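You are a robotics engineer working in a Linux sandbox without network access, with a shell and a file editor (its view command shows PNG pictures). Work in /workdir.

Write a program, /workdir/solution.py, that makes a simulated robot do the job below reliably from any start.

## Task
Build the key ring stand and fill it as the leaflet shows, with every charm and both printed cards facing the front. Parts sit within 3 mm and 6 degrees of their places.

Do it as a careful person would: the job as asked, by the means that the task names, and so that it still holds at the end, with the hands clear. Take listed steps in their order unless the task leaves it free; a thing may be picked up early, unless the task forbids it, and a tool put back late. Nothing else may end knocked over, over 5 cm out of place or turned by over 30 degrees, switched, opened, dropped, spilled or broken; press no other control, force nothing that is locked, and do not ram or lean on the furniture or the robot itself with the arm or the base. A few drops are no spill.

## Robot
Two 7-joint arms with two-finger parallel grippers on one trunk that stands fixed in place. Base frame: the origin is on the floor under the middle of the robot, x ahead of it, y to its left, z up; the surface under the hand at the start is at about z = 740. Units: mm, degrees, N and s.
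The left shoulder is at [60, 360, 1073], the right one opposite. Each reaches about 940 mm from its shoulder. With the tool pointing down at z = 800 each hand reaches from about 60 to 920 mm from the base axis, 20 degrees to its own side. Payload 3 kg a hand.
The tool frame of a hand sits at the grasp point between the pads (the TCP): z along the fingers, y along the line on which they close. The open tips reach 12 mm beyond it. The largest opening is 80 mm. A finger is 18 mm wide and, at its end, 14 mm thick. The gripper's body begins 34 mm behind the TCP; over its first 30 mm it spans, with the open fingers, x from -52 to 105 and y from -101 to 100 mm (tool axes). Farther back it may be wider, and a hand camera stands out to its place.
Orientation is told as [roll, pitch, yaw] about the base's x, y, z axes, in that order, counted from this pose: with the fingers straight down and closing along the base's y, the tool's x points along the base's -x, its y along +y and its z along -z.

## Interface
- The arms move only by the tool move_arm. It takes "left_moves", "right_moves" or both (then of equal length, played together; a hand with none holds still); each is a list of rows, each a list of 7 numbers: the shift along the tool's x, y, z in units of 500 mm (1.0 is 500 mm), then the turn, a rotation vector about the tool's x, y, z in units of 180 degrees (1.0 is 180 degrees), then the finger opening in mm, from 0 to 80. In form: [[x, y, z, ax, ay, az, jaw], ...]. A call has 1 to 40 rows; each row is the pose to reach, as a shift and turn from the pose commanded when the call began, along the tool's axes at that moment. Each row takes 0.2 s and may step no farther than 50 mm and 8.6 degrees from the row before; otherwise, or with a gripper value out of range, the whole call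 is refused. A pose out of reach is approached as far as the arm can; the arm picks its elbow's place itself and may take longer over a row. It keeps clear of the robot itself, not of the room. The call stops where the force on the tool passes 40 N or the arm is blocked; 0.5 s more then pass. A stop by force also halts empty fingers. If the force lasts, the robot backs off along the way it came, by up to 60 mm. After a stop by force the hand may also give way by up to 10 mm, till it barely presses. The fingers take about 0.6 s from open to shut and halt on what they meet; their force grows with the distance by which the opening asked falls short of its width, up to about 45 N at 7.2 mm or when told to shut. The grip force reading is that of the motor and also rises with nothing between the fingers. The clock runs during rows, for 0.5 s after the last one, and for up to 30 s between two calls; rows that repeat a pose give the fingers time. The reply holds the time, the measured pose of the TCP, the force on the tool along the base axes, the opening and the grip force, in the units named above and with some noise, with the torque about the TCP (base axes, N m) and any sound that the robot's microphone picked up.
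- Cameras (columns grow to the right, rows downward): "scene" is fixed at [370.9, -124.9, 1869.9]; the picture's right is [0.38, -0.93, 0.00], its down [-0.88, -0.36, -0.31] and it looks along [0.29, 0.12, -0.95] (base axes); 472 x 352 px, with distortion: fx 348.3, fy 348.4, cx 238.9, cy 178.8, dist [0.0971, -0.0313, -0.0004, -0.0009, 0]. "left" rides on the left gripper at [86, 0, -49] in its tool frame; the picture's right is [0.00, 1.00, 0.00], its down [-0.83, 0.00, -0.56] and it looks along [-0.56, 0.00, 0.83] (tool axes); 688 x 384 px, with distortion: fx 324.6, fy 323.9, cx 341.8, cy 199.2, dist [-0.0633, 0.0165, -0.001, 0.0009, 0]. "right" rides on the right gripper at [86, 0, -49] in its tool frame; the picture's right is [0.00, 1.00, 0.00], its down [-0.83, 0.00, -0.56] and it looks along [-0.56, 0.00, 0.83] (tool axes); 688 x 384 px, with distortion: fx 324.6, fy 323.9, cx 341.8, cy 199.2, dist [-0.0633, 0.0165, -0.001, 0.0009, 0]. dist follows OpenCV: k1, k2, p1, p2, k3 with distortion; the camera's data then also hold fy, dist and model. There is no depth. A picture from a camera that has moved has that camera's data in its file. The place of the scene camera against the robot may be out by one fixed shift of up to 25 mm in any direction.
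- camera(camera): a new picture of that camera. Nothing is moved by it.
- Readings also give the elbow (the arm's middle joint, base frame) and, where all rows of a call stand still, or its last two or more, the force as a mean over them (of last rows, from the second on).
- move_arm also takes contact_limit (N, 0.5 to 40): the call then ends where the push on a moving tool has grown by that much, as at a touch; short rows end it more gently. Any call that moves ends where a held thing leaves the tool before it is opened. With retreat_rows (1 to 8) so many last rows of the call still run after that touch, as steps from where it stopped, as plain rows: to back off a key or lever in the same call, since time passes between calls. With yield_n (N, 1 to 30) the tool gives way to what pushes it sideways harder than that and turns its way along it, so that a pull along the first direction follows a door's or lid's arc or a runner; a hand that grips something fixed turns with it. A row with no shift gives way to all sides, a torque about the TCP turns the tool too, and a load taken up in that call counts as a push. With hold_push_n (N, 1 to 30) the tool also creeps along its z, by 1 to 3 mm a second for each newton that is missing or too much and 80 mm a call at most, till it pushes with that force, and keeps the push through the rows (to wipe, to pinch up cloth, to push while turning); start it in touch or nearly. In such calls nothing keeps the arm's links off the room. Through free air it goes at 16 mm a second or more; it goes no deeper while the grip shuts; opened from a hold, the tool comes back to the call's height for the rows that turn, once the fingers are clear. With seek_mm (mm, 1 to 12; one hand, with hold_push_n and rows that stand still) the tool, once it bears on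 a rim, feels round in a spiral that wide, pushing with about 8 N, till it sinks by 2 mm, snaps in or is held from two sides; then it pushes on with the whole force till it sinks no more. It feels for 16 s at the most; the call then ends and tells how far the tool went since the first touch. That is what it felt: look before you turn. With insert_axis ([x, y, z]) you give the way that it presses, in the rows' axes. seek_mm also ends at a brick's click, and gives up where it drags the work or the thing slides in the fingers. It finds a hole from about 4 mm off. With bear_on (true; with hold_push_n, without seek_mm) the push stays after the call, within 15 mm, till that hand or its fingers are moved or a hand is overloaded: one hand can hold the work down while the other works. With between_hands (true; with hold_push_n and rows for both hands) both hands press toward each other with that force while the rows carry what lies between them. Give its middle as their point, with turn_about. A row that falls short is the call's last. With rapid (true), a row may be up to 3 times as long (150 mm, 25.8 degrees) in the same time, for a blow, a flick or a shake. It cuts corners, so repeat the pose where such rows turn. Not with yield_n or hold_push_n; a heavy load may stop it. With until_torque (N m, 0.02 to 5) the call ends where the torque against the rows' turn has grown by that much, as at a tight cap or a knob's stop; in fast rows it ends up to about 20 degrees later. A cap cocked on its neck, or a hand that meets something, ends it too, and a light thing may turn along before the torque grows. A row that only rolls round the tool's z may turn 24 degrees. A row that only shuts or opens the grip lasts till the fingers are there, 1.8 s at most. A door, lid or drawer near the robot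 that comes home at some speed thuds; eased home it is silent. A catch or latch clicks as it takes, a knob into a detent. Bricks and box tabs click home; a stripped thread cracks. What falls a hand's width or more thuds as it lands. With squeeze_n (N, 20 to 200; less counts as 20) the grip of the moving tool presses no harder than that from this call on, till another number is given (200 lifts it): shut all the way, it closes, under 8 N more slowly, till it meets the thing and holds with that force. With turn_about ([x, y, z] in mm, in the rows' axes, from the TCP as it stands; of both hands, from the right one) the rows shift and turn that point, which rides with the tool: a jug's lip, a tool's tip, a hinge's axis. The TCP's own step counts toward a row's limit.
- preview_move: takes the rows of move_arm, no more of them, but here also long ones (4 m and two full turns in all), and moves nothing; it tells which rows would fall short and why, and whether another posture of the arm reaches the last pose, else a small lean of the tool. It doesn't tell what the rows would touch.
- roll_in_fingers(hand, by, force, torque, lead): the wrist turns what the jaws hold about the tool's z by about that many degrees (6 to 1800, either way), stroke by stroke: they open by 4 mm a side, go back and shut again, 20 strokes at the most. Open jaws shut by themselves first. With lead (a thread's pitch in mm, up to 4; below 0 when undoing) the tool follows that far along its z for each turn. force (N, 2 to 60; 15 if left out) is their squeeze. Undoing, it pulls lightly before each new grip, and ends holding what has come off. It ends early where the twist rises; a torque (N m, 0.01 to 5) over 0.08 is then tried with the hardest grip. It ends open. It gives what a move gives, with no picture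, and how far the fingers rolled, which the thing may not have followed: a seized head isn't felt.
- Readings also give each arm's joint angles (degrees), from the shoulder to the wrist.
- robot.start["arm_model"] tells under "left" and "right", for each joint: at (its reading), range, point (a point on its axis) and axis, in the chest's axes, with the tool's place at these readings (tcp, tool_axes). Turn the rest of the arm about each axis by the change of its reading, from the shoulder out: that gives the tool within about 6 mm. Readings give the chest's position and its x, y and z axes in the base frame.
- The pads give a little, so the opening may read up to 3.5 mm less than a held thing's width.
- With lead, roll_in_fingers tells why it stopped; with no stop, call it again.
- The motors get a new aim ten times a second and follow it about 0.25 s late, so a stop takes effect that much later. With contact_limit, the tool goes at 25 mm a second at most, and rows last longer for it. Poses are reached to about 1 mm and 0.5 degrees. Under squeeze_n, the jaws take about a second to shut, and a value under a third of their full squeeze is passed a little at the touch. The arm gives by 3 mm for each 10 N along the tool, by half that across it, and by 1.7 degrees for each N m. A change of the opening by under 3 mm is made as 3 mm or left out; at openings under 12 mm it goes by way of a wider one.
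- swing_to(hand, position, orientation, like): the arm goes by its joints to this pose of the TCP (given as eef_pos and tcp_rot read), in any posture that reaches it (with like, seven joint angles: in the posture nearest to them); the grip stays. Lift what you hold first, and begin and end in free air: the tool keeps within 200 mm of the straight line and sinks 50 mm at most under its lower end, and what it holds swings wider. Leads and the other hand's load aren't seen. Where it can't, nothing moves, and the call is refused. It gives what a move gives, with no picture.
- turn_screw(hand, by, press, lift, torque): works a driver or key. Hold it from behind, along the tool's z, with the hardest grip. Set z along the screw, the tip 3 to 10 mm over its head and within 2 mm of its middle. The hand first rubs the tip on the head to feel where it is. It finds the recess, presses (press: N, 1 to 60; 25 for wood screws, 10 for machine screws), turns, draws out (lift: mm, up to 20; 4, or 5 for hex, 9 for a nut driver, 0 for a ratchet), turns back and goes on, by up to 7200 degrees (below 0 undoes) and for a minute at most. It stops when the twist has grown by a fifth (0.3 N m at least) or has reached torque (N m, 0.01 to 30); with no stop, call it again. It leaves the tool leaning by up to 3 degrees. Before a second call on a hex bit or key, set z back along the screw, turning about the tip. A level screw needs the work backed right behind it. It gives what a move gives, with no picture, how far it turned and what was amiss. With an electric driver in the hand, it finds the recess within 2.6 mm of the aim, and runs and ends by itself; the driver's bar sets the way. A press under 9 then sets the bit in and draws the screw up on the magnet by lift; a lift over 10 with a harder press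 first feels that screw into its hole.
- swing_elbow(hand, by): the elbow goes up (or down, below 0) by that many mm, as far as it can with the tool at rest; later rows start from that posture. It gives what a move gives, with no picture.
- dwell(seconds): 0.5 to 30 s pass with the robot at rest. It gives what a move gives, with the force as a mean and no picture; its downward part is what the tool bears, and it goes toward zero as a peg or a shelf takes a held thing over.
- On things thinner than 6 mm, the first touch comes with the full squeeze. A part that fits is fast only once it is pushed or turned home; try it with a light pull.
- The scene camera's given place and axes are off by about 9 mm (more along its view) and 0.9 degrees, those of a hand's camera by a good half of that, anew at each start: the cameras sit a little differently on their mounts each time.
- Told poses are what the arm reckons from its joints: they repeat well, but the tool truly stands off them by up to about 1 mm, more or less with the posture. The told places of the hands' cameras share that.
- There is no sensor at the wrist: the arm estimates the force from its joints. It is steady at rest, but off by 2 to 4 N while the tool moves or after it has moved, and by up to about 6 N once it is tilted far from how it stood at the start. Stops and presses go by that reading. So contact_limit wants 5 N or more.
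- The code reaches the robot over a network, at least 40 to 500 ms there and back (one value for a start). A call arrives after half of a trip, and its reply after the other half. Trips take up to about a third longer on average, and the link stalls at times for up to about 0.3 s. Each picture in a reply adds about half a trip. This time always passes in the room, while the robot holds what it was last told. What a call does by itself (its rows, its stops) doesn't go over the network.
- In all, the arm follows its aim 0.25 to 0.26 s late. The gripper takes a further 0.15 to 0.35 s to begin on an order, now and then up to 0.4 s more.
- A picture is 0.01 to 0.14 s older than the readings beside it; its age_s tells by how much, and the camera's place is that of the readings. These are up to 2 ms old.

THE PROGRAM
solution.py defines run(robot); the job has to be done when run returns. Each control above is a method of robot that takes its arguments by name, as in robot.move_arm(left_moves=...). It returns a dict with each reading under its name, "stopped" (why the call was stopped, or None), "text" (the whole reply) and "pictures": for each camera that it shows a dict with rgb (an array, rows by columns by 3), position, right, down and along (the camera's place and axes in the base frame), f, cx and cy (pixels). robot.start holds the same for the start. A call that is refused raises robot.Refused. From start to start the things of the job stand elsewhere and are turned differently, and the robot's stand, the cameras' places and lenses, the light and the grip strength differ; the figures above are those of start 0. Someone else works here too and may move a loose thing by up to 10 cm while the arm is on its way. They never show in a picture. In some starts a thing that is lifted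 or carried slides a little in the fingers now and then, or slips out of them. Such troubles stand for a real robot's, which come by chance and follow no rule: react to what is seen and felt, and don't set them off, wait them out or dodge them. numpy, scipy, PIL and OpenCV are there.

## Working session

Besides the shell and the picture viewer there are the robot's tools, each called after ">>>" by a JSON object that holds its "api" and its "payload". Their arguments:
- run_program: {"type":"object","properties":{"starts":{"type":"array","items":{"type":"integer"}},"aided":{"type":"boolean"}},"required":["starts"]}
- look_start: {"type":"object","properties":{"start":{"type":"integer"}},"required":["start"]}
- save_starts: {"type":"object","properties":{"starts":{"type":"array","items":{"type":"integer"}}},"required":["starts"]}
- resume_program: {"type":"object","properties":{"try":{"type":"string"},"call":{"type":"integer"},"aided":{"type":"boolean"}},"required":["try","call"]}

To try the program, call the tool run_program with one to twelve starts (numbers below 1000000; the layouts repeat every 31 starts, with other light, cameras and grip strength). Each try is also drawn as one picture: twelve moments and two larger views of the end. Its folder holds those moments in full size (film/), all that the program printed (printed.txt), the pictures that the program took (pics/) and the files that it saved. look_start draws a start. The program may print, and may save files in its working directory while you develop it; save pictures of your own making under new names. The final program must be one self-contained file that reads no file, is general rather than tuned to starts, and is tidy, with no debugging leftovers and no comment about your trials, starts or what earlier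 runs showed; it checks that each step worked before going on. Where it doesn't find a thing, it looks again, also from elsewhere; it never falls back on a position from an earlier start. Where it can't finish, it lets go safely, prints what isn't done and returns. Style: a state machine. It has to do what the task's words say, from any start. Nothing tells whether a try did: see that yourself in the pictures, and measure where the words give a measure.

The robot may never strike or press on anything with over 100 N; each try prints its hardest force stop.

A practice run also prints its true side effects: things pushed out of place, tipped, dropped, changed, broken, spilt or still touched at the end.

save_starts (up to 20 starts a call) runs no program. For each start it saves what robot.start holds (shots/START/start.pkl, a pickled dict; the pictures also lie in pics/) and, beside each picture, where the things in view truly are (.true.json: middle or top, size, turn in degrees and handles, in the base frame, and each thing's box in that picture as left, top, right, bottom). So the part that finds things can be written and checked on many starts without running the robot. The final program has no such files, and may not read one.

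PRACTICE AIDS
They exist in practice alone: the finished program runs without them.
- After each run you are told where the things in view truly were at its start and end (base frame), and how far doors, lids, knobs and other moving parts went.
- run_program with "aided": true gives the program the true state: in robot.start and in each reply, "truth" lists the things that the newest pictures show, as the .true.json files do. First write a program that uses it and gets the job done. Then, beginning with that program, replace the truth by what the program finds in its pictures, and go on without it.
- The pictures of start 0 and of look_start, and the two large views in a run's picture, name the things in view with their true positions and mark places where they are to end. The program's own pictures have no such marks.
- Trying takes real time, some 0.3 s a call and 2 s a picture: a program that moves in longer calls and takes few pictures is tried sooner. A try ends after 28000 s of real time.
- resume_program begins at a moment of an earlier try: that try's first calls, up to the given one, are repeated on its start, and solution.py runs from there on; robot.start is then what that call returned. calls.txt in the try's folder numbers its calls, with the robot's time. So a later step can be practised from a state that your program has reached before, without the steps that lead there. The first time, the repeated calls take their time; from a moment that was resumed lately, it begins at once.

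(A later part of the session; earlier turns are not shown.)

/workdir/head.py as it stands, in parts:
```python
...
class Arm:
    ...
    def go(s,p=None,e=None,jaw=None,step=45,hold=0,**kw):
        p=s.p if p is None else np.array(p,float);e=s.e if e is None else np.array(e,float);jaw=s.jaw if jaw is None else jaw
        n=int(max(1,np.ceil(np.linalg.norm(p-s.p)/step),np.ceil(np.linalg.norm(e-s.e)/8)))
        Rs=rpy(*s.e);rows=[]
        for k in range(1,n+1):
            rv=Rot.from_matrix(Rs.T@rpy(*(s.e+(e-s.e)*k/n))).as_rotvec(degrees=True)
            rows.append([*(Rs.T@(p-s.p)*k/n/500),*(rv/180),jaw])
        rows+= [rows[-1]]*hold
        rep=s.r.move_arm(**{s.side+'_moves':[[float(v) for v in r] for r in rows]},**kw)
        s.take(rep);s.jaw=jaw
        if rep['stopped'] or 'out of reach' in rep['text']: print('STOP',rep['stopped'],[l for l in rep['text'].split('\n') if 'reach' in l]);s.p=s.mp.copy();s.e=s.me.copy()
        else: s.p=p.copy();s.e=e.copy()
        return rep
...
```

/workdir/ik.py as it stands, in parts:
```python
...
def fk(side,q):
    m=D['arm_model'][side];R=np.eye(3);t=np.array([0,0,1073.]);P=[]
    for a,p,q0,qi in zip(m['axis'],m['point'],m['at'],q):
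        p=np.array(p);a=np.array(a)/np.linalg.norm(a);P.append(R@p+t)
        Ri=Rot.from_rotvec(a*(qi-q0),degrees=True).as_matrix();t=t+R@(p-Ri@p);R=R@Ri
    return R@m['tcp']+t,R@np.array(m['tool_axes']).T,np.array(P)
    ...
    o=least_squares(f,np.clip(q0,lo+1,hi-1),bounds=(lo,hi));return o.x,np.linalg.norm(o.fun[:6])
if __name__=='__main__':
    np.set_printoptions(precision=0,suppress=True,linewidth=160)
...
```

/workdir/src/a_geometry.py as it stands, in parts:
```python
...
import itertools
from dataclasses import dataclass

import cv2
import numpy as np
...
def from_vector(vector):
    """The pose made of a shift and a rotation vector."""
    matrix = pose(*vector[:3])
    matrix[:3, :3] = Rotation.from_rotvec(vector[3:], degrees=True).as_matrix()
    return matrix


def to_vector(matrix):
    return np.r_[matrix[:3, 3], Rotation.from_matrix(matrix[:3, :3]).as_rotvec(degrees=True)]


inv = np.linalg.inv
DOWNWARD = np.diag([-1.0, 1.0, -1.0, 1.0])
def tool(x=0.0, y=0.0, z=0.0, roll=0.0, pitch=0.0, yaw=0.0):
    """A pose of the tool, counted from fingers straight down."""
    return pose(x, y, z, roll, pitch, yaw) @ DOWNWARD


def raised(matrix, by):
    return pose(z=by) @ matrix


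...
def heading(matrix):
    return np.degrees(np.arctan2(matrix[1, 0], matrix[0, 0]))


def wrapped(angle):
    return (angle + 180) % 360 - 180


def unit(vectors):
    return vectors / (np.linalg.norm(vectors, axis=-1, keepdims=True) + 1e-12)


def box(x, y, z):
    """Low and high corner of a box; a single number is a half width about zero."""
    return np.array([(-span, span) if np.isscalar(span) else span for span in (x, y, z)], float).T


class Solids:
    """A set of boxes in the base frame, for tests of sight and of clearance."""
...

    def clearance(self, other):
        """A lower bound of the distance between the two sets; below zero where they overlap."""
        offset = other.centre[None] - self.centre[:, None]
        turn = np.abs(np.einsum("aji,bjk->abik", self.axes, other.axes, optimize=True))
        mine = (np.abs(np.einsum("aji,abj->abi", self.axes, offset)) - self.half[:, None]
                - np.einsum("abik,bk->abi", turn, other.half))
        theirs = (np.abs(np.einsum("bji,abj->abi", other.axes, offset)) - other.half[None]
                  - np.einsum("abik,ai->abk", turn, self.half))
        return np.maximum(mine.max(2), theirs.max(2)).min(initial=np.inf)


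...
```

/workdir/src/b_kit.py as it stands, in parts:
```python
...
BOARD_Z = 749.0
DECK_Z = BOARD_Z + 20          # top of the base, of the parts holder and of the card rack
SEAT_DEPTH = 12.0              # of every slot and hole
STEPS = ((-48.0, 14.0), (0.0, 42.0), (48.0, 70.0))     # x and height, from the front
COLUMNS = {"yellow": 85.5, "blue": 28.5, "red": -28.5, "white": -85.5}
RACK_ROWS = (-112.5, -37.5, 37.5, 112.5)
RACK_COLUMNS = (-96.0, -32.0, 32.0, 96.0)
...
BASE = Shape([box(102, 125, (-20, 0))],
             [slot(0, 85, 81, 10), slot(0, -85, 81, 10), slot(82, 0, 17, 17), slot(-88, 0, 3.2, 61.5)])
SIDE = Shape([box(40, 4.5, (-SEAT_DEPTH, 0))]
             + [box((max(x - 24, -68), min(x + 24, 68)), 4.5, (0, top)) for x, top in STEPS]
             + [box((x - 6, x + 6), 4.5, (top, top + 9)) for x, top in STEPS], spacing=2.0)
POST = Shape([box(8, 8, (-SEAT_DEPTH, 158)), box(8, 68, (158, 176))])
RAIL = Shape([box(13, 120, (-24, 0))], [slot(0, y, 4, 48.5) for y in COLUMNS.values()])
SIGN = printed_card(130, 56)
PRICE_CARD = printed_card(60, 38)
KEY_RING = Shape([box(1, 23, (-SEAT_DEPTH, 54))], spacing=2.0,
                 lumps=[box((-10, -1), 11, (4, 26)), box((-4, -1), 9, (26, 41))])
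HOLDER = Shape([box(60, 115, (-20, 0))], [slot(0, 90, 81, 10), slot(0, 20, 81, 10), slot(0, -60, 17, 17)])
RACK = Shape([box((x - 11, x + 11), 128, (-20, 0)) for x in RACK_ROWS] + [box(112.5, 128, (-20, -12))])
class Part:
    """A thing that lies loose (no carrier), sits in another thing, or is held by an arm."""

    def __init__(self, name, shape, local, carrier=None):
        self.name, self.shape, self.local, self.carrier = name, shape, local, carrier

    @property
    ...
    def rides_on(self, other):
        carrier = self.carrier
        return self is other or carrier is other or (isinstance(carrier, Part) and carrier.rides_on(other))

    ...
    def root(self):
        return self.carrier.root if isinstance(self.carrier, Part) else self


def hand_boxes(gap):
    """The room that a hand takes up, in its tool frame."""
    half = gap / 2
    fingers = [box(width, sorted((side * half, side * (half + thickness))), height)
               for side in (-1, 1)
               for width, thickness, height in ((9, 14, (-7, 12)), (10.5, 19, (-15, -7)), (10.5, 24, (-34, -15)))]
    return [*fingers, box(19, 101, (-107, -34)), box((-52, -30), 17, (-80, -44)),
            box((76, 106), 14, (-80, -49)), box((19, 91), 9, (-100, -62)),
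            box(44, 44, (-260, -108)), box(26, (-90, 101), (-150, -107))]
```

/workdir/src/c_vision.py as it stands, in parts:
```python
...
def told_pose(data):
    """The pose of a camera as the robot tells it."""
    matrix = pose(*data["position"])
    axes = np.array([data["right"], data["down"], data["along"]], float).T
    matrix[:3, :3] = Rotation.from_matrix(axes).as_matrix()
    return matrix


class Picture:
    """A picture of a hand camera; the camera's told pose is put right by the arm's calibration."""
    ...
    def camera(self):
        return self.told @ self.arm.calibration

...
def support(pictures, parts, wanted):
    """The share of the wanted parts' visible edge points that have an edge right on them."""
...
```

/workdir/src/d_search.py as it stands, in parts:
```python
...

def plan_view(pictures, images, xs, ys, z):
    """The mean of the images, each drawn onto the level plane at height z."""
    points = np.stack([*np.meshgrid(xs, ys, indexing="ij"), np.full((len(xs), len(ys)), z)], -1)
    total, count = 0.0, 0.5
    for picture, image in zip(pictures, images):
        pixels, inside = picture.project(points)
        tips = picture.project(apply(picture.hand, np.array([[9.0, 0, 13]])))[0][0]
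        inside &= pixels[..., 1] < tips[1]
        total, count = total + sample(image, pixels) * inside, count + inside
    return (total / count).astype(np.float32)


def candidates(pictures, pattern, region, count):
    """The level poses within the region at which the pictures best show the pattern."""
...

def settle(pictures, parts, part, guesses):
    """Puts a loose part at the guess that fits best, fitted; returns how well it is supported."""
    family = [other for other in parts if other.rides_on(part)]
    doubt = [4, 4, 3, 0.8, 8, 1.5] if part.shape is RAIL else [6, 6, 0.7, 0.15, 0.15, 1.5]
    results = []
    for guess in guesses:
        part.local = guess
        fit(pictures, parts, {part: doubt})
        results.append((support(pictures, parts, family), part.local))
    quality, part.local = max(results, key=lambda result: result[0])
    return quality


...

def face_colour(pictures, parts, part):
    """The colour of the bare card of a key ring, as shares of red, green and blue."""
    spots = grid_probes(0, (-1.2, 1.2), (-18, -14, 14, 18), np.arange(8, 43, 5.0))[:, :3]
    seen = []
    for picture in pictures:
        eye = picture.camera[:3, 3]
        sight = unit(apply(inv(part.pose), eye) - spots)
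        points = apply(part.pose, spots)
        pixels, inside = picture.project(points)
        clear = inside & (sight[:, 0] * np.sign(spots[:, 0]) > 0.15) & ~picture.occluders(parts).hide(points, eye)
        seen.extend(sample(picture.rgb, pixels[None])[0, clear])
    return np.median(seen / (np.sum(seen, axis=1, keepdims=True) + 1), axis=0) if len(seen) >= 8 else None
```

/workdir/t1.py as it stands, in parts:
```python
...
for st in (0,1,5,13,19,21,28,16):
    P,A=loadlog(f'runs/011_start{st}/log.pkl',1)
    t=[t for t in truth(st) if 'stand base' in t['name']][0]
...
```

```bash
cd /workdir; python - <<'EOF'
s=open('src/a_geometry.py').read()
s=s.replace('''    def clearance(self, other):
        """A lower bound of the distance between the two sets; below zero where they overlap."""''','''    def clearances(self, other):
        """For each box a lower bound of its distance from the other set; below zero in overlap."""''')
s=s.replace("return np.maximum(mine.max(2), theirs.max(2)).min(initial=np.inf)","return np.maximum(mine.max(2), theirs.max(2)).min(1, initial=np.inf)")
open('src/a_geometry.py','w').write(s)
s=open('src/b_kit.py').read()
s=s.replace("((9, 14, (-7, 12)), (10.5, 19, (-15, -7)), (10.5, 24, (-34, -15)))","((9, 14, (-7, 12)), (10.5, 20, (-19, -7)), (10.5, 24, (-34, -19)))")
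s=s.replace('''    def __init__(self, name, shape, local, carrier=None):
        self.name, self.shape, self.local, self.carrier = name, shape, local, carrier
''','''    def __init__(self, name, shape, local, carrier=None, lean=0.0):
        self.name, self.shape = name, shape
        self.put(local, carrier, lean)

    def put(self, local, carrier, lean=0.0):
        """lean is how far the part tips forward in its slot until the fingers right it."""
        self.local, self.carrier, self.lean = local @ pose(pitch=-lean), carrier, lean

    @property
    def upright(self):
        return self.pose @ pose(pitch=self.lean)
''')
open('src/b_kit.py','w').write(s)
s=open('src/d_search.py').read()
s=s.replace('''    quality, part.local = max(results, key=lambda result: result[0])
    return quality
''','''    if part.shape is BASE:
        part.local = part.local @ pose(yaw=180)
        results.append((support(pictures, parts, family), part.local))
    quality, part.local = max(results, key=lambda result: result[0])
    return quality
''')
a=s.index('def settle');b=s.index('def face_colour')
s=s[:a]+'''def settle(pictures, parts, part, guess):
    """Fits a loose part from a rough guess, and returns how well the pictures bear it out.

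    The search cannot tell a base from one turned round, or a flat rail from one rolled on an edge.
    """
    family = [other for other in parts if other.rides_on(part)]
    doubt = [4, 4, 3, 0.8, 8, 1.5] if part.shape is RAIL else [6, 6, 0.7, 0.15, 0.15, 1.5]
    results = []
    for roll in (0, -20, 20) if part.shape is RAIL else (0,):
        part.local = guess @ pose(z=-12 - abs(roll) / 7, pitch=roll) @ pose(z=12)
        fit(pictures, parts, {part: doubt})
        for turn in (0, 180) if part.shape is BASE else (0,):
            part.local = part.local @ pose(yaw=turn)
            results.append((support(pictures, parts, family), part.local))
    quality, part.local = max(results, key=lambda result: result[0])
    return quality


'''+s[b:]
open('src/d_search.py','w').write(s)
EOF
cat > src/e_arms.py <<'EOF'
# ---------------------------------------------------------------------------------------- arms

FAST, CAREFUL, SLOW, CREEP = 45.0, 20.0, 8.0, 2.5     # mm a row
ROW_TURN = 8.0                                        # degrees a row
ARM_SPAN, WRIST_BEHIND, WRIST_ASIDE = 719.0, 207.0, 88.0
WRIST_RANGE = (-200.0, 110.0)


class Trouble(Exception):
    """Something did not go as planned; the state machine decides what comes next."""


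class Stopped(Trouble):
    """A move was cut short."""


class Arm:
    """One arm: its readings, the pose it was last told, and what it can reach."""

    def __init__(self, robot, side):
        start = robot.start
        self.robot, self.side, self.sign = robot, side, 1 if side == "left" else -1
        self.shoulder = np.add(start["chest position"], start["arm_model"][side]["point"][1])
        self.read(start)
        self.aim, self.jaw = self.pose, float(np.clip(self.gap, 0, 80))
        self.mount = inv(self.pose) @ told_pose(start["pictures"][side])
        self.calibration = np.eye(4)
        self.grasp = Part("grasp", None, np.eye(4), self)     # carries the held part as it slides
        self.rest = tool(440, 380 * self.sign, 1060)

    def read(self, reply):
        self.pose = tool(*reply[f"{self.side}_eef_pos"], *reply[f"{self.side}_tcp_rot"])
        self.gap = reply[f"{self.side}_finger_gap"]
        self.force = np.array(reply[f"{self.side}_wrist_force"])

    def look(self):
        picture = Picture(self.robot.camera(camera=self.side)["pictures"][self.side], self)
        self.pose = picture.hand
        return picture

    def stretch_left(self, target):
        """By how many mm the arm could still stretch at this pose."""
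        axis = target[:3, 2]
        away = target[:3, 3] - WRIST_BEHIND * axis - self.shoulder
        return ARM_SPAN - np.linalg.norm(away - WRIST_ASIDE * unit(away - (away @ axis) * axis))

    def wrist_angle(self, target):
        """About what the last joint reads at this pose, with the elbow up."""
        forearm = unit(target[:3, 3] - WRIST_BEHIND * target[:3, 2] - self.shoulder) - [0, 0, 0.55]
        x, y, _ = forearm @ target[:3, :3]
        return wrapped(45 - self.sign * np.degrees(np.arctan2(y, -x))) - 45

    def margin(self, target):
        """The stretch that is left, or a negative number where the wrist would be at its stop."""
        angle = self.wrist_angle(target)
        return self.stretch_left(target) if WRIST_RANGE[0] < angle < WRIST_RANGE[1] else -100.0

    def within_reach(self, target):
        """The pose itself, or one drawn toward the shoulder as far as is needed."""
        inward = unit((self.shoulder - target[:3, 3]) * [1, 1, 0])
        while self.stretch_left(target) < 4 and (self.shoulder - target[:3, 3]) @ inward > 300:
            target = pose(*(3 * inward)) @ target
        return target

    def _coordinates(self, target):
        """Place, lean and twist of a pose, with the twist counted the way that the wrist can turn."""
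        hinge = np.cross([0, 0, -1], target[:3, 2])
        lean = unit(hinge) * np.degrees(np.arctan2(np.linalg.norm(hinge), -target[2, 2]))
        twist = heading(from_vector(np.r_[0, 0, 0, -lean]) @ target @ DOWNWARD)
        dx, dy, _ = target[:3, 3] - self.shoulder
        rough = np.degrees(np.arctan2(dy, dx)) + self.sign * self.wrist_angle(target)
        return np.r_[target[:3, 3], lean[:2], rough + wrapped(twist - rough)]

    def between(self, start, end, step):
        """Poses from start (not included) to end, a step apart, and half that at either end."""
        first, last = self._coordinates(start), self._coordinates(end)
        change = last - first
        turn = np.linalg.norm(change[3:5]) + abs(change[5])
        count = int(np.ceil(max(np.linalg.norm(change[:3]) / step, turn / ROW_TURN, 1e-3)))
        shares = np.r_[(np.arange(count) + 0.5) / count, 1] if count > 1 else [1]
        return [from_vector(np.r_[c[:5], 0]) @ tool(yaw=c[5]) for c in first + np.outer(shares, change)]

    def path(self, *legs):
        """The rows' poses for legs of (goal, step)."""
        poses = [self.aim]
        for goal, step in legs:
            poses += self.between(poses[-1], goal, step)
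        return poses[1:]

    def move(self, *legs, jaw=None):
        self.jaw = self.jaw if jaw is None else jaw
        drive({self: self.path(*legs) or [self.aim]})


def drive(paths):
    """Plays the arms' paths together, and raises Stopped where they are not followed to the end."""
    robot, length = next(iter(paths)).robot, max(map(len, paths.values()))
    for first in range(0, length, 40):
        moves = {}
        for arm, path in paths.items():
            targets = [path[min(k, len(path) - 1)] for k in range(first, min(first + 40, length))]
            steps = [to_vector(inv(arm.aim) @ target) / np.repeat([500, 180], 3) for target in targets]
            moves[f"{arm.side}_moves"] = [[*map(float, step), float(arm.jaw)] for step in steps]
            arm.aim = targets[-1]
        reply = robot.move_arm(**moves)
        reason = reply["stopped"] or ("out of reach" if "out of reach" in reply["text"] else None)
        for arm in paths:
            arm.read(reply)
            if reason:
                arm.aim = arm.pose
        if reason:
            raise Stopped(reason)


EOF
cat > src/f_plans.py <<'EOF'
# ------------------------------------------------------------------------------------ planning

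CARD_LEAN = 3.3                # key rings tip forward in their slots under the weight of the charm
HOVER = 10.0                   # height over the rim of a seat from which it is looked at
STAND_AT = np.array([660.0, 0.0])


@dataclass
class Seat:
    """A place in the stand: the name of the part that belongs there, and what it sits on."""
    label: str
    wants: str
    local: np.ndarray
    host: "Seat" = None
    depth: float = SEAT_DEPTH
    drop: float = 0.0          # the last stretch, where the hand has no room and the part slides down alone
    by_way_of: "Seat" = None   # where the part can be set down to be gripped anew
    part: Part = None

    @property
    def pose(self):
        return self.host.part.pose @ self.local


def leaflet(base):
    """All seats in the leaflet's order.

    The hand needs the room over the rows behind the one that it fills, and the sign leaves the inner
    back slots open from the side only; the outer slots of the middle row serve to change the grip.
    """
    floor = Seat("base", "base", None, part=base)
    sides = [Seat(f"{name} side", "side", pose(0, y), floor) for name, y in (("right", -85), ("left", 85))]
    post = Seat("post", "post", pose(82, 0), floor)
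    rails = [Seat(f"rail {row + 1}", "rail", pose(x, 0, top + 24), floor, depth=9) for row, (x, top) in enumerate(STEPS)]
    rings = {(row, colour): Seat(f"{colour} key ring in row {row + 1}", colour, pose(0, y), rails[row])
             for row in range(3) for colour, y in COLUMNS.items()}
    order = [(0, colour) for colour in COLUMNS]
    for inner, outer in (("red", "white"), ("blue", "yellow")):
        for key in ((1, inner), (2, inner), (2, outer)):
            rings[key].by_way_of = rings[1, outer]
        order += [(1, inner), (2, inner), (2, outer), (1, outer)]
    return [*sides, post, *rails, Seat("sign", "sign", pose(z=176), post),
            Seat("price card", "price card", pose(-88, 0), floor, drop=5), *(rings[key] for key in order)]


@dataclass
class Handling:
    """How a kind of part is held: its thickness, the opening to take it with, and grips with their costs."""
    thickness: float
    opening: float
    grips: list
    turns: tuple = (0,)        # turns about z that leave it the same


def edge_grips(offsets, z):
    """Grips from above across a part's x, at these distances from its middle, the camera either way."""
    return [(tool(0, way * offset, z, yaw=yaw), cost + (0.3 if way * yaw > 0 else 0))
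            for offset, cost in offsets for way in ((1, -1) if offset else (1,)) for yaw in (-90, 90)]


HANDLING = {
    SIDE: Handling(9, 24, [(tool(-2, 0, 40, pitch=-lean) @ pose(yaw=turn), abs(lean) / 10 + turn / 180)
                           for lean in (0, 10, 20, 30, -10) for turn in (0, 180)]),
    POST: Handling(16, 30, [(tool(0, -25, 168, pitch=lean, yaw=90), abs(lean) / 10) for lean in (0, -10, -20, -30, 10)],
                   turns=(0, 180)),
    RAIL: Handling(26, 38, edge_grips([(0, 0), (30, 0.5), (55, 1), (80, 1.5), (104, 2)], -6), turns=(0, 180)),
    SIGN: Handling(2, 14, edge_grips([(0, 0), (20, 0.5), (40, 1), (52, 2)], 42)),
    PRICE_CARD: Handling(2, 14, edge_grips([(0, 0), (15, 1)], 30)),
    KEY_RING: Handling(2, 14, edge_grips([(0, 0), (11, 0.5)], 54)
                       + [(tool(0, way * 26.5, 39, pitch=70, yaw=way * 90), 2) for way in (1, -1)]),
}


@dataclass
class Plan:
    """One errand: an arm takes a part by a grip, then sets it in a seat or drags its carrier along."""
    arm: Arm
    part: Part
    grip: np.ndarray
    turn: float = 0.0
    seat: Seat = None
    drag: list = None

    @property
    def handling(self):
        return HANDLING[self.part.shape]

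    @property
    def taking(self):
        return self.part.upright @ pose(yaw=self.turn) @ self.grip


def backed_off(target, by):
    return target @ pose(z=-by)


def obstacles(parts, *without):
    floor = np.eye(4), [box((545, 1100), 700, (700, BOARD_Z)), box((500, 545), 700, (700, BOARD_Z - 9))]
    return Solids([floor] + [(part.pose, part.shape.bulk) for part in parts
                             if not any(part.rides_on(other) for other in without)])


def room(solids, targets, gap, load=()):
    """The clearance of the hand, and of the (pose in the hand, boxes) of its load, at each pose."""
    bodies = [(np.eye(4), hand_boxes(gap)), *load]
    hands = Solids([(target @ local, boxes) for target in targets for local, boxes in bodies])
    return hands.clearances(solids).reshape(len(targets), -1).min(1)


def merit(clearance, margin, cost):
    """How good a plan is; minus infinity where it cannot be done."""
    if clearance < 1.5 or margin < 3:
        return -np.inf
    return min(clearance, 6) + min(margin, 18) / 4 - cost


def plan_transfer(arms, parts, offered, seats):
    """The best way to bring one of the offered parts into one of the seats, or None."""
    best, best_merit = None, -np.inf
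    for part in offered:
        handling, solids = HANDLING[part.shape], obstacles(parts, part)
        for arm, seat, turn, (grip, cost) in itertools.product(arms, seats, handling.turns, handling.grips):
            plan = Plan(arm, part, grip, turn, seat)
            taking, seated = plan.taking, raised(seat.pose @ grip, seat.drop)
            opened = [taking, backed_off(taking, 15), backed_off(taking, 30), seated, backed_off(seated, 15)]
            closed = [raised(taking, SEAT_DEPTH + HOVER), raised(seated, seat.depth + HOVER)]
            margin = min(arm.margin(target) for target in opened + closed)
            cost += np.linalg.norm(taking[:2, 3] - arm.shoulder[:2]) / 1000
            if merit(np.inf, margin, cost) > best_merit:
                clearance = min(*room(solids, opened, handling.opening), *room(solids, closed, handling.thickness))
                if merit(clearance, margin, cost) > best_merit:
                    best, best_merit = plan, merit(clearance, margin, cost)
    return best


def plan_drag(arms, parts, handles, ways):
    """The grip on one of the handles with which their carrier gets farthest along one of the ways."""
    best, best_merit = None, -np.inf
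    for part, way in itertools.product(handles, ways):
        handling, carrier = HANDLING[part.shape], part.root
        standing, passed = obstacles(parts, part), obstacles(parts, carrier)
        for arm, (grip, cost) in itertools.product(arms, handling.grips):
            taking = part.upright @ grip
            targets = [place @ inv(carrier.pose) @ taking for place in way]
            able = np.array([arm.margin(target) for target in targets]) > 5
            able &= np.abs(np.diff([arm.wrist_angle(target) for target in [taking, *targets]])) < 90
            count = np.cumprod(able).sum()
            if count and arm.margin(taking) > 5:
                count = np.cumprod(room(passed, targets[:count], handling.opening) > 5).sum()
                value = merit(room(standing, [taking], handling.opening)[0], arm.margin(backed_off(taking, 30)), cost)
                value -= len(way) - count + 10 * (count < len(way))
                if count and value > best_merit:
                    best, best_merit = Plan(arm, part, grip, drag=way[:count]), value
    return best


def level_way(*stations):
    """Level poses a short step apart through stations of (x, y, yaw)."""
    way = []
    for start, end in itertools.pairwise(np.array(stations, float)):
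        count = int(np.ceil(max(np.linalg.norm(end[:2] - start[:2]) / 10, abs(end[2] - start[2]) / 4)))
        way += [pose(x, y, DECK_Z, yaw=yaw) for x, y, yaw in np.linspace(start, end, count + 1)[1:]]
    return way


def crowding(base, parts, places, wanted):
    """For each place of the base, how badly it falls short of the wanted distance from other things."""
    others = Solids([(part.pose, part.shape.bulk) for part in parts if not part.rides_on(base)])
    return np.maximum(wanted - Solids([(place, BASE.boxes) for place in places]).clearances(others), 0) ** 2


def building_site(base, parts):
    """A free spot for the base, facing the robot, where both arms reach all of it."""
    spots = np.array(list(itertools.product(STAND_AT[0] + np.arange(0, 90, 5.0), np.arange(-110, 40, 5.0))))
    places = [pose(x, y, DECK_Z) for x, y in spots]
    cost = crowding(base, parts, places, 22) / 3 + np.linalg.norm((spots - STAND_AT) * [1.5, 1], axis=1)
    return spots[cost.argmin()]


def ways_to_site(base, parts, site):
    """The clearest way there: slide to a spot, turn on it, slide on; either way round if that is close."""
    start, yaw = base.pose[:2, 3], heading(base.pose)
    spots = [start, site, *itertools.product(np.arange(670, 800, 20.0), np.arange(-110, 50, 8.0))]
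    options = []
    for first in [yaw] + ([yaw - 360 * np.sign(yaw)] if abs(yaw) > 150 else []):
        turns = [pose(z=DECK_Z, yaw=angle) for angle in np.linspace(first, 0, 16)]
        turning = crowding(base, parts, [pose(*spot) @ turn for spot in spots for turn in turns], 10)
        detours = [np.linalg.norm(spot - start) + np.linalg.norm(spot - site) for spot in np.array(spots)]
        promising = np.argsort(turning.reshape(len(spots), -1).sum(1) + detours)[:8]
        ways = [level_way((*start, first), (*spots[k], first), (*spots[k], 0), (*site, 0)) for k in promising]
        options.append(min(ways, key=lambda way: crowding(base, parts, way, 10).sum() + 5 * len(way)))
    return options


def plan_route(arm, parts, goal, gap):
    """Legs that take the hand and its load to the goal over everything, no higher than need be."""
    held = [part for part in parts if part.rides_on(arm)]
    load = [(inv(arm.pose) @ part.pose, part.shape.bulk) for part in held]
    solids, start = obstacles(parts, arm), arm.aim
    ends = room(solids, [start, goal], gap, load)
    best, best_slack = None, -np.inf
    for rise in (None, 0, 20, 40, 65, 90, 120, 150, 185, 220, 260):
        corners = [] if rise is None else [
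            arm.within_reach(raised(end, max(start[2, 3], goal[2, 3]) + rise - end[2, 3])) for end in (start, goal)]
        samples = [target for a, b in itertools.pairwise([start, *corners, goal]) for target in arm.between(a, b, 12)]
        gone = np.array([[np.linalg.norm((target - end)[:3, 3]) for end in (start, goal)] for target in samples])
        needed = np.minimum((ends - 1.5 + 0.2 * np.maximum(gone - 20, 0)).min(1), 20)
        slack = (room(solids, samples, gap, load) - needed).min()
        if slack > best_slack + 0.5 or slack >= 0:
            best, best_slack = corners, slack
        if slack >= 0:
            break
    corners = [corner for corner in best if min(np.linalg.norm(corner - end) for end in (start, goal)) > 0.5]
    return [(corner, FAST) for corner in corners] + [(goal, FAST)]


EOF
python - <<'EOF'
import sys;sys.path.insert(0,'/workdir')
from devlib import *
import ik
class Rb: start=pickle.load(open('/workdir/shots/0/start.pkl','rb'))
for side in('left','right'):
    a=Arm(Rb,side);s=a.sign
    for t,q7 in ((tool(680,100*s,960),22),(tool(587,186*s,850,yaw=-90*s),-66),(tool(670,25*s,876,pitch=70,yaw=90*s),43),(tool(650,140*s,950,yaw=90*s),107),(tool(690,150*s,1010,yaw=-170*s),-150)):
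        print(side,round(a.wrist_angle(t)),q7,round(a.stretch_left(t)),a._coordinates(t))
    p=a.between(tool(587,186*s,950,yaw=-90*s),tool(670,25*s,876,pitch=70,yaw=90*s),45)
    print(len(p),max(np.linalg.norm(to_vector(inv(x)@y)[3:]) for x,y in zip(p,p[1:])),to_vector(inv(p[-1])@tool(670,25*s,876,pitch=70,yaw=90*s)))
print(to_vector(HANDLING[SIDE].grips[2][0]),HANDLING[SIDE].grips[2][0][:3,2],HANDLING[POST].grips[1][0][:3,2],HANDLING[KEY_RING].grips[-2][0][:3,:])
EOF
```

```text
left 23 22 127 [680. 100. 960.   0.   0.  -0.]
left -72 -66 252 [587. 186. 850.   0.   0. -90.]
left 57 43 165 [670.  25. 876. -70.   0.  90.]
left 110 107 171 [650. 140. 950.   0.   0.  90.]
left -152 -150 125 [ 690.  150. 1010.    0.    0. -170.]
33 6.0350590011416285 [-0.  0.  0. -0.  0.  0.]
right 23 22 127 [ 680. -100.  960.    0.    0.    0.]
right -72 -66 252 [ 587. -186.  850.    0.    0.   90.]
right 57 43 165 [670. -25. 876.  70.   0. -90.]
right 110 107 171 [ 650. -140.  950.    0.    0.  -90.]
right -152 -150 125 [ 690. -150. 1010.    0.    0.  170.]
33 6.0350590011416285 [-0.  0.  0.  0.  0. -0.]
[ -2.   0.  40.   0. 170.   0.] [ 0.17  0.   -0.98] [ 0.    0.17 -0.98] [[-0.   -1.   -0.    0.  ]
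 [-0.34  0.   -0.94 26.5 ]
 [ 0.94 -0.   -0.34 39.  ]]
```

```bash
cd /workdir; cat > src/g_job.py <<'EOF'
# --------------------------------------------------------------------------- the state machine

LOOSE = [3, 3, 0.7, 0.15, 0.15, 1.0]             # doubts: mm along and degrees about x, y, z
IN_SEAT = [0.8, 0.8, 0.5, 0.3, 0.5, 0.3]
IN_FINGERS = [1.2, 0.5, 1.0, 0.3, 1.0, 0.3]
CAMERA = [4, 4, 8, 0.5, 0.5, 0.5]
WELL_SEEN = 0.55                                 # share of a part's edges that a good fit meets
FEELING_ROUND = ((0, 0), (0.9, 0), (-0.9, 0), (0, 1.3), (0, -1.3), (1.8, 0), (-1.8, 0))
MOST_SETBACKS = 6


class State(Enum):
    SURVEY = "survey"
    CHOOSE = "choose"
    TAKE = "take"
    DRAG = "drag"
    SET_IN = "set_in"
    CHECK = "check"
    SEARCH = "search"
    INSPECT = "inspect"
    FINISH = "finish"


def angle_between(first, second):
    return np.linalg.norm(to_vector(inv(first) @ second)[3:])


def distance_between(first, second):
    return np.linalg.norm((first - second)[:3, 3])


class Job:
    """Each state is a method that does one step and names the next state."""

    def __init__(self, robot):
        self.arms = self.left, self.right = Arm(robot, "left"), Arm(robot, "right")
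        self.parts, self.seats = [], []
        self.base = self.rack = self.site = self.plan = self.missing = None
        self.setbacks = 0

    def run(self):
        state = State.SURVEY
        while state is not None:
            try:
                state = getattr(self, state.value)()
            except Trouble as trouble:
                state = self.after_trouble(state, trouble)

    def after_trouble(self, state, trouble):
        print(f"{state.value}: {trouble}")
        return State.FINISH if state is not State.FINISH else None

    # ---- getting about

    def travel(self, arm, goal, jaw=None):
        """Brings the arm to the goal, with the other one out of its way."""
        for other in self.arms:
            if other is not arm and distance_between(other.aim, other.rest) > 20:
                other.move(*plan_route(other, self.parts, other.rest, other.gap))
        holding = self.held_by(arm) is not None
        arm.move(*plan_route(arm, self.parts, goal, arm.gap if holding else max(arm.gap, jaw or 0)), jaw=jaw)

    def held_by(self, arm):
        return next((part for part in self.parts if part.carrier is arm.grasp), None)

    def family(self, part):
        return [other for other in self.parts if other.rides_on(part)]

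    # ---- measuring

    def add(self, *arguments, **named):
        self.parts.append(Part(*arguments, **named))
        return self.parts[-1]

    def measure(self, picture, root):
        """Fits a loose thing and what stands on it anew; tells whether it is still about where it was."""
        before = root.local
        if root.shape is RAIL:
            doubt = [2, 3, 1, 0.5, 2, 1]
        else:
            doubt, root.local = LOOSE, pose(*before[:2, 3], DECK_Z, yaw=heading(before))
        fit([picture], self.parts, {root: doubt})
        if support([picture], self.parts, self.family(root)) >= WELL_SEEN:
            return True
        root.local, self.missing = before, root
        return False

    def fitted_pose(self, picture, part, doubt):
        """Where one picture shows a part that has some play in its seat, and how well."""
        nominal = part.local
        fit([picture], self.parts, {part: doubt})
        result = part.pose, support([picture], self.parts, [part])
        part.local = nominal
        return result

    def locate(self, pictures, part, region):
        """Searches the region for a loose thing; tells whether it was found."""
        taken = [other.pose for other in self.parts if other.shape is part.shape and other is not part]
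        before = part.local
        for guess in candidates(pictures, PATTERNS[part.shape], region, 3 + len(taken)):
            if any((np.abs((inv(other) @ guess)[:2, 3]) < (20, 200)).all() for other in taken):
                continue
            if settle(pictures, self.parts, part, guess) >= WELL_SEEN + 0.1:
                return True
        part.local = before
        return False

    # ---- states

    def survey(self):
        """Looks over the table, calibrates both cameras on the kit, and finds every part."""
        pictures = {arm: [] for arm in self.arms}
        for x, aside, z, yaw in ((540, 270, 1040, 0), (690, 175, 1010, 50), (690, 175, 1010, -20),
                                 (690, 175, 1010, -90), (690, 175, 1010, -160)):
            paths = {}
            for arm in self.arms:
                goal, arm.jaw = tool(x, aside * arm.sign - 25, z, yaw=yaw * arm.sign), 14
                paths[arm] = arm.path((goal, FAST)) + [goal]
            drive(paths)
            for arm in self.arms:
                pictures[arm].append(arm.look())
        self.parts = []
        self.base = self.add("base", BASE, np.eye(4))
        guess = candidates(sum(pictures.values(), []), PATTERNS[BASE], TABLE, 1)[0]
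        for arm in self.arms:
            self.base.local = guess
            fit(pictures[arm], self.parts, {self.base: [4, 4, 0.3, 0.05, 0.05, 1.5]}, CAMERA)
        if settle(pictures[self.right], self.parts, self.base, self.base.local) < WELL_SEEN + 0.1:
            raise Trouble("the base is not to be seen")
        self.find_kit(pictures)
        for arm in self.arms:
            roots = {part: LOOSE for part in self.parts if part.carrier is None and part.shape is not RAIL}
            fit(pictures[arm], self.parts, roots, CAMERA, search=False)
        self.tell_colours(pictures[self.left])
        self.seats = leaflet(self.base)
        return State.CHOOSE

    def find_kit(self, pictures):
        holder = self.add("parts holder", HOLDER, np.eye(4))
        for y in (90, 20):
            self.add("side", SIDE, pose(0, y), holder)
        self.add("post", POST, pose(0, -60, yaw=90), holder)
        self.rack = self.add("card rack", RACK, np.eye(4))
        self.add("sign", SIGN, pose(RACK_ROWS[3], 50), self.rack)
        self.add("price card", PRICE_CARD, pose(RACK_ROWS[3], -85), self.rack)
        for x, y in itertools.product(RACK_ROWS[:3], RACK_COLUMNS):
            self.add("key ring", KEY_RING, pose(x, y), self.rack, lean=CARD_LEAN)
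        rails = [self.add("rail", RAIL, np.eye(4)) for _ in STEPS]
        for part in (holder, self.rack, *rails):
            order = self.arms if part is self.rack else self.arms[::-1]
            if not any(self.locate(pictures[arm], part, TABLE) for arm in order):
                raise Trouble(f"the {part.name} is not to be seen")

    def tell_colours(self, pictures):
        """Names each key ring after the colour of its card; there are three of each."""
        rings = [part for part in self.parts if part.shape is KEY_RING]
        colours = [face_colour(pictures, self.parts, ring) for ring in rings]
        if any(colour is None for colour in colours):
            raise Trouble("not every key ring is to be seen")
        names = [name for name in CARD_COLOURS for _ in STEPS]
        misfit = np.linalg.norm(np.array(colours)[:, None] - [CARD_COLOURS[name] for name in names], axis=2)
        for ring, index in zip(rings, linear_sum_assignment(misfit ** 2)[1]):
            ring.name = names[index]

    def choose(self):
        """Picks the next errand."""
        seat = next((seat for seat in self.seats if seat.part is None), None)
        if seat is None:
            return State.INSPECT
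        self.plan = self.plan_for_base() or self.plan_for(seat) or self.plan_for_rack()
        if self.plan is None:
            raise Trouble(f"no way to put in the {seat.label}")
        return State.TAKE

    def plan_for_base(self):
        """With one side in it for a handle, the base is turned to face the robot and drawn near."""
        sides = [seat.part for seat in self.seats if seat.part is not None]
        if len(sides) != 1:
            return None
        if self.site is None:
            self.site = building_site(self.base, self.parts)
        if abs(heading(self.base.pose)) < 2.5 and np.linalg.norm(self.base.pose[:2, 3] - self.site) < 6:
            return None
        return plan_drag(self.arms, self.parts, sides, ways_to_site(self.base, self.parts, self.site))

    def plan_for(self, seat):
        seated = [other.part for other in self.seats]
        offered = [part for part in self.parts if part.name == seat.wants and part not in seated]
        offered = [part for part in offered if part.root is self.base] or offered
        if seat.wants == "side":
            return plan_transfer(self.arms, self.parts, offered, [s for s in self.seats[:2] if s.part is None])
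        plan = plan_transfer(self.arms, self.parts, offered, [seat])
        if plan is None and seat.by_way_of is not None and offered[0].root is not self.base:
            plan = plan_transfer(self.arms, self.parts, offered, [seat.by_way_of])
        return plan

    def plan_for_rack(self):
        """A rack whose back row is out of reach is drawn a little nearer by a card in its middle."""
        x, y = self.rack.pose[:2, 3]
        yaw = heading(self.rack.pose)
        cards = sorted(self.family(self.rack)[1:], key=lambda card: abs(card.local[1, 3]) + card.local[0, 3] / 10)
        return plan_drag(self.arms, self.parts, cards[:2], [level_way((x, y, yaw), (x - 35, y, yaw))])

    def take(self):
        """Looks at the part from close by, grips it and, unless it is a handle, lifts it out."""
        plan = self.plan
        arm, part, handling = plan.arm, plan.part, plan.handling
        planned = plan.taking
        self.travel(arm, backed_off(planned, 30), jaw=handling.opening)
        picture = arm.look()
        if not self.measure(picture, part.root):
            return State.SEARCH
        if distance_between(plan.taking, planned) > 5 or angle_between(plan.taking, planned) > 3:
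            return State.CHOOSE
        target = plan.taking
        if part.carrier is not None:
            firm = part.carrier if part.shape not in (SIDE, POST) else part
            target = self.fitted_pose(picture, firm, IN_SEAT)[0] @ inv(firm.pose) @ target
        arm.move((backed_off(target, 20), CAREFUL), (target, SLOW))
        arm.move(jaw=0)
        if not -2.0 < arm.gap - handling.thickness < 0.7 or arm.gap < 0.5:
            arm.move(jaw=handling.opening)
            arm.move((backed_off(target, 30), CAREFUL))
            raise Trouble(f"the fingers did not close on the {part.name}")
        if plan.drag:
            return State.DRAG
        local = inv(plan.grip)
        local[[0, 2], 3] += (inv(arm.pose) @ target)[[0, 2], 3]
        arm.grasp.local = np.eye(4)
        part.put(local, arm.grasp)
        arm.move((raised(target, SEAT_DEPTH + HOVER), SLOW))
        return State.SET_IN

    def drag(self):
        """Slides a carrier over the board by the part that stands in it."""
        arm, carrier = self.plan.arm, self.plan.part.root
        hold = inv(carrier.pose) @ arm.aim
        drive({arm: [place @ hold for place in self.plan.drag]})
        carrier.local = self.plan.drag[-1]
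        self.let_go(arm)
        return State.CHOOSE if self.measure(arm.look(), carrier) else State.SEARCH

    def let_go(self, arm):
        arm.move(jaw=self.plan.handling.opening)
        arm.move((backed_off(arm.aim, 30), CAREFUL))

    def set_in(self):
        """Carries the held part over its seat, measures both, feels the part in and lets it go."""
        arm, part, seat = self.plan.arm, self.plan.part, self.plan.seat
        self.travel(arm, raised(seat.pose @ inv(arm.grasp.local @ part.local), seat.depth + HOVER))
        picture = arm.look()
        before = seat.pose
        if not self.measure(picture, self.base):
            return State.SEARCH
        if distance_between(seat.pose, before) > 5:
            return State.SET_IN
        host, target = seat.host.part, seat.pose
        if host is not self.base:
            target = self.fitted_pose(picture, host, IN_SEAT)[0] @ seat.local
        fit([picture], self.parts, {arm.grasp: IN_FINGERS})
        held = arm.grasp.local @ part.local
        if not any(self.feel_in(arm, target @ pose(x, y) @ inv(held), seat) for x, y in FEELING_ROUND):
            raise Trouble(f"the {seat.label} does not go in")
        part.put(seat.local, host, CARD_LEAN if part.shape is KEY_RING else 0)
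        self.let_go(arm)
        return State.CHECK

    def feel_in(self, arm, goal, seat):
        """Lowers the part a little past the rim; if the hand gets there, the part is pushed home."""
        arm.move((raised(goal, seat.depth + 2.5), SLOW))
        aim = pose(*np.clip((goal - arm.pose)[:2, 3], -1, 1) * 0.7) @ goal
        arm.move((raised(aim, seat.depth + 2), CREEP), (raised(aim, seat.depth - 5), CREEP))
        if arm.pose[2, 3] - goal[2, 3] > seat.depth - 2.3:
            arm.move((raised(aim, seat.depth + 3), SLOW))
            return False
        for push in (2.5, 6, 12) if not seat.drop else (-seat.drop,):
            arm.move((raised(aim, -push), CREEP))
            if arm.pose[2, 3] - goal[2, 3] < seat.drop + 2:
                arm.move((raised(arm.aim, arm.pose[2, 3] - arm.aim[2, 3] - 0.3), SLOW))
                return True
        arm.move((raised(aim, seat.depth + 3), SLOW))
        return False

    def check(self):
        """Makes sure from a picture that the part sits in its seat."""
        arm, part, seat = self.plan.arm, self.plan.part, self.plan.seat
        picture = arm.look()
        self.measure(picture, self.base)
        found, quality = self.fitted_pose(picture, part, [1.5, 1.5, 2, 1.5, 2, 0.7])
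        if part.name == seat.wants and seat is next(s for s in self.seats if s.part is None) or part.shape is SIDE:
            seat.part = part
            print(f"{seat.label} is in")
        return State.CHOOSE

    def search(self):
        """Looks for a thing that is no longer where it was, first near that place, then all over."""
        part, arm = self.missing, self.plan.arm
        x, y = part.pose[:2, 3]
        pictures = []
        for back, aside, yaw in ((50, 0, 0), (0, 60, -90), (120, 120, -45), (120, -120, 0)):
            self.travel(arm, arm.within_reach(tool(x - back, y + aside * arm.sign, 1030, yaw=yaw * arm.sign)))
            pictures.append(arm.look())
            near = np.clip([[x - 130, y - 130], [x + 130, y + 130]], *TABLE)
            if self.locate(pictures, part, near if len(pictures) < 4 else TABLE):
                print(f"the {part.name} was found again")
                return State.SET_IN if self.held_by(arm) else State.CHOOSE
        raise Trouble(f"the {part.name} is not to be found")

    def inspect(self):
        self.travel(self.left, self.base.pose @ tool(-170, 0, 230, pitch=-25))
        self.left.look()
        return State.FINISH

    def finish(self):
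        for arm in self.arms:
            arm.move(*plan_route(arm, self.parts, arm.rest, arm.gap))
        undone = [seat.label for seat in self.seats if seat.part is None]
        print("not done: " + ", ".join(undone) if undone or not self.seats else "the stand is built and filled")


def run(robot):
    Job(robot).run()
EOF
python - <<'EOF'
s=open('/workdir/src/a_geometry.py').read()
s=s.replace("from dataclasses import dataclass\n","from dataclasses import dataclass\nfrom enum import Enum\n")
open('/workdir/src/a_geometry.py','w').write(s)
s=open('/workdir/src/b_kit.py').read()
s=s.replace('RACK_ROWS = ','''CARD_COLOURS = {"yellow": (0.50, 0.41, 0.09), "blue": (0.21, 0.33, 0.46),
                "red": (0.66, 0.18, 0.16), "white": (0.36, 0.34, 0.30)}
RACK_ROWS = ''',1)
open('/workdir/src/b_kit.py','w').write(s)
EOF
cat > t6.py <<'EOF'
# dry run of survey (logged pictures) and of all plans, with perfect execution
from devlib import *
import devlib
class Replay:
    def __init__(s,log): s.start=log[0];s.log=log[1:]
    def camera(s,camera): return s.log.pop(0)
    def move_arm(s,**k): r=dict(s.start);r['left_finger_gap']=r['right_finger_gap']=12;return r
def dry(job,verbose=True):
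    worst=[]
    for arm in job.arms: arm.aim=arm.pose=arm.rest;arm.gap=14
    n=0
    while True:
        t0=time.time()
        try:
            if job.choose() is not State.TAKE: break
        except Trouble as e: print('  TROUBLE',e);break
        p=job.plan;arm=p.arm;n+=1
        def go(goal,gap):
            legs=plan_route(arm,job.parts,goal,gap);path=arm.path(*legs)
            held=[q for q in job.parts if q.rides_on(arm)];load=[(inv(arm.pose)@q.pose,q.shape.bulk) for q in held]
            r=room(obstacles(job.parts,arm),path,gap,load).min();m=min(arm.margin(x) for x in path);top=max(x[2,3] for x in path)
            arm.aim=arm.pose=goal;worst.append((r,m));return '[n%d top%.0f r%.0f m%.0f]'%(len(path),top,r,m)
        for o in job.arms:
            if o is not arm: o.aim=o.pose=o.rest
        a=go(backed_off(p.taking,30),p.handling.opening)
        g=np.round([*p.grip[:3,3],*Rotation.from_matrix((p.grip@DOWNWARD)[:3,:3]).as_euler('xyz',degrees=True)[1:]])
        if p.drag:
            c=p.part.root;hold=inv(c.pose)@p.taking
            cl=Solids([(w,c.shape.boxes) for w in p.drag]).clearances(Solids([(q.pose,q.shape.bulk) for q in job.parts if not q.rides_on(c)])).min()
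            c.local=p.drag[-1];arm.aim=arm.pose=backed_off(c.pose@hold,30)
            print('  drag',arm.side,c.name,g,a,len(p.drag),'to',c.pose[:2,3],round(heading(c.pose)),'clear %.0f'%cl,'%.1fs'%(time.time()-t0))
        else:
            arm.aim=arm.pose=raised(p.taking,22);p.part.put(inv(p.grip),arm.grasp)
            b=go(raised(p.seat.pose@p.grip,p.seat.depth+HOVER),p.handling.thickness)
            arm.aim=arm.pose=backed_off(raised(p.seat.pose@p.grip,p.seat.drop),30)
            p.part.put(p.seat.local,p.seat.host.part,CARD_LEAN if p.part.shape is KEY_RING else 0)
            if p.seat is next(s for s in job.seats if s.part is None) or p.part.shape is SIDE: p.seat.part=p.part
            if verbose: print('  ',arm.side,p.part.name,'->',p.seat.label,g,a,b,'%.1fs'%(time.time()-t0))
        if n>40: break
    print('  ops',n,'worst room/margin',np.min(worst,0))
if __name__=='__main__':
  for st in map(int,sys.argv[1:]):
    job=Job(Replay(pickle.load(open(f'runs/011_start{st}/log.pkl','rb'))));t0=time.time();job.survey()
    print(st,'%.1fs'%(time.time()-t0),[p.name[0] for p in job.parts if p.shape is KEY_RING],[to_vector(p.pose)[[0,1,2,5]].round(1).tolist() for p in job.parts if p.carrier is None])
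    dry(job,len(sys.argv)==2)
EOF
python t6.py 0
```

```text
0 10.4s ['b', 'w', 'y', 'r', 'r', 'y', 'w', 'b', 'w', 'b', 'r', 'y'] [[711.5, -21.5, 769.5, 171.3], [795.8, -319.3, 769.9, 0.1], [702.3, 270.3, 769.2, 0.2], [629.7, -324.5, 773.2, 0.0], [686.6, -324.5, 773.3, 0.0], [528.5, -330.1, 767.7, 0.2]]
   right side -> left side [-2.  0. 40.  0.  0.] [n16 top1060 r7 m34] [n25 top852 r10 m62] 0.4s
  drag right base [-2.  0. 40.  0.  0.] [n1 top840 r7 m117] 50 to [660.  -5.] 0 clear 11 1.2s
  drag left card rack [  0.   0.  54.   0. -90.] [n13 top1051 r18 m264] 4 to [667.34 270.35] 0 clear 22 0.3s
  drag left card rack [  0.   0.  54.   0. -90.] [n1 top853 r18 m297] 4 to [632.34 270.35] 0 clear 22 0.2s
  drag left card rack [  0.   0.  54.   0. -90.] [n1 top853 r18 m331] 4 to [597.34 270.35] 0 clear 22 0.2s
  drag left card rack [  0.   0.  54.   0. -90.] [n1 top853 r18 m365] 4 to [562.34 270.35] 0 clear 22 0.2s
  drag left card rack [  0.   0.  54.   0. -90.] [n1 top853 r18 m398] 4 to [527.34 270.35] 0 clear 22 0.1s
  drag left card rack [  0.   0.  54.   0. -90.] [n1 top853 r18 m432] 4 to [492.34 270.35] 0 clear 22 0.1s
  drag left card rack [  0.   0.  54.   0. -90.] [n1 top853 r18 m464] 4 to [457.34 270.35] 0 clear 23 0.1s
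  drag left card rack [  0.   0.  54.   0. -90.] [n1 top853 r18 m497] 4 to [422.34 270.35] 0 clear 23 0.1s
  drag left card rack [  0.   0.  54.   0. -90.] [n1 top853 r18 m529] 4 to [387.34 270.35] 0 clear 23 0.1s
  drag left card rack [  0.   0.  54.   0. -90.] [n1 top853 r18 m559] 4 to [352.34 270.35] 0 clear 55 0.1s
  drag left card rack [  0.   0.  54.   0. -90.] [n1 top853 r18 m589] 4 to [317.34 270.35] 0 clear 90 0.1s
  drag left card rack [  0.   0.  54.   0. -90.] [n1 top853 r18 m617] 4 to [282.34 270.35] 0 clear 125 0.1s
  drag left card rack [  0.   0.  54.   0. -90.] [n1 top853 r18 m642] 4 to [247.34 270.35] 0 clear 160 0.1s
  drag left card rack [  0.   0.  54.   0. -90.] [n1 top853 r18 m662] 4 to [212.34 270.35] 0 clear 195 0.1s
  drag left card rack [  0.   0.  54.   0. -90.] [n1 top853 r18 m677] 4 to [177.34 270.35] 0 clear 230 0.1s
  drag left card rack [  0.   0.  54.   0. -90.] [n1 top853 r18 m682] 4 to [142.34 270.35] 0 clear 265 0.1s
  drag left card rack [  0.   0.  54.   0. -90.] [n1 top853 r18 m679] 4 to [107.34 270.35] 0 clear 300 0.1s
  drag left card rack [  0.   0.  54.   0. -90.] [n1 top853 r18 m667] 4 to [ 72.34 270.35] 0 clear 335 0.1s
  drag left card rack [  0.   0.  54.   0. -90.] [n1 top853 r18 m648] 4 to [ 37.34 270.35] 0 clear 354 0.1s
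  drag left card rack [  0.   0.  54.   0. -90.] [n1 top853 r18 m624] 4 to [  2.34 270.35] 0 clear 363 0.1s
  drag left card rack [  0.   0.  54.   0. -90.] [n1 top853 r18 m597] 4 to [-32.66 270.35] 0 clear 398 0.1s
  drag left card rack [  0.   0.  54.   0. -90.] [n1 top853 r18 m568] 4 to [-67.66 270.35] 0 clear 433 0.1s
  drag left card rack [  0.   0.  54.   0. -90.] [n1 top853 r18 m537] 4 to [-102.66  270.35] 0 clear 468 0.1s
  drag left card rack [  0.   0.  54.   0. -90.] [n1 top853 r18 m506] 4 to [-137.66  270.35] 0 clear 503 0.1s
  drag left card rack [  0.   0.  54.   0. -90.] [n1 top853 r18 m473] 4 to [-172.66  270.35] 0 clear 538 0.1s
  drag left card rack [  0.   0.  54.   0. -90.] [n1 top853 r18 m441] 4 to [-207.66  270.35] 0 clear 573 0.1s
  drag left card rack [  0.   0.  54.   0. -90.] [n1 top853 r18 m407] 4 to [-242.66  270.35] 0 clear 608 0.1s
  drag left card rack [  0.   0.  54.   0. -90.] [n1 top853 r18 m374] 4 to [-277.66  270.35] 0 clear 643 0.1s
  drag left card rack [  0.   0.  54.   0. -90.] [n1 top853 r18 m340] 4 to [-312.66  270.35] 0 clear 678 0.1s
  drag left card rack [  0.   0.  54.   0. -90.] [n1 top853 r18 m306] 4 to [-347.66  270.35] 0 clear 713 0.2s
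  drag left card rack [  0.   0.  54.   0. -90.] [n1 top853 r18 m272] 4 to [-382.66  270.35] 0 clear 748 0.1s
  drag left card rack [  0.   0.  54.   0. -90.] [n1 top853 r18 m238] 4 to [-417.66  270.35] 0 clear 783 0.1s
  drag left card rack [  0.   0.  54.   0. -90.] [n1 top853 r18 m204] 4 to [-452.66  270.35] 0 clear 818 0.2s
  drag left card rack [  0.   0.  54.   0. -90.] [n1 top853 r18 m170] 4 to [-487.66  270.35] 0 clear 853 0.2s
  drag left card rack [  0.   0.  54.   0. -90.] [n1 top853 r18 m135] 4 to [-522.66  270.35] 0 clear 888 0.2s
  drag left card rack [  0.   0.  54.   0. -90.] [n1 top853 r18 m101] 4 to [-557.66  270.35] 0 clear 923 0.2s
  drag left card rack [  0.   0.  54.   0. -90.] [n1 top853 r18 m66] 4 to [-592.66  270.35] 0 clear 958 0.2s
  drag left card rack [  0.   0.  54.   0. -90.] [n3 top853 r18 m34] 3 to [-618.91  270.35] 0 clear 993 0.2s
  TROUBLE no way to put in the right side
  ops 40 worst room/margin [ 7.5  33.93]
```

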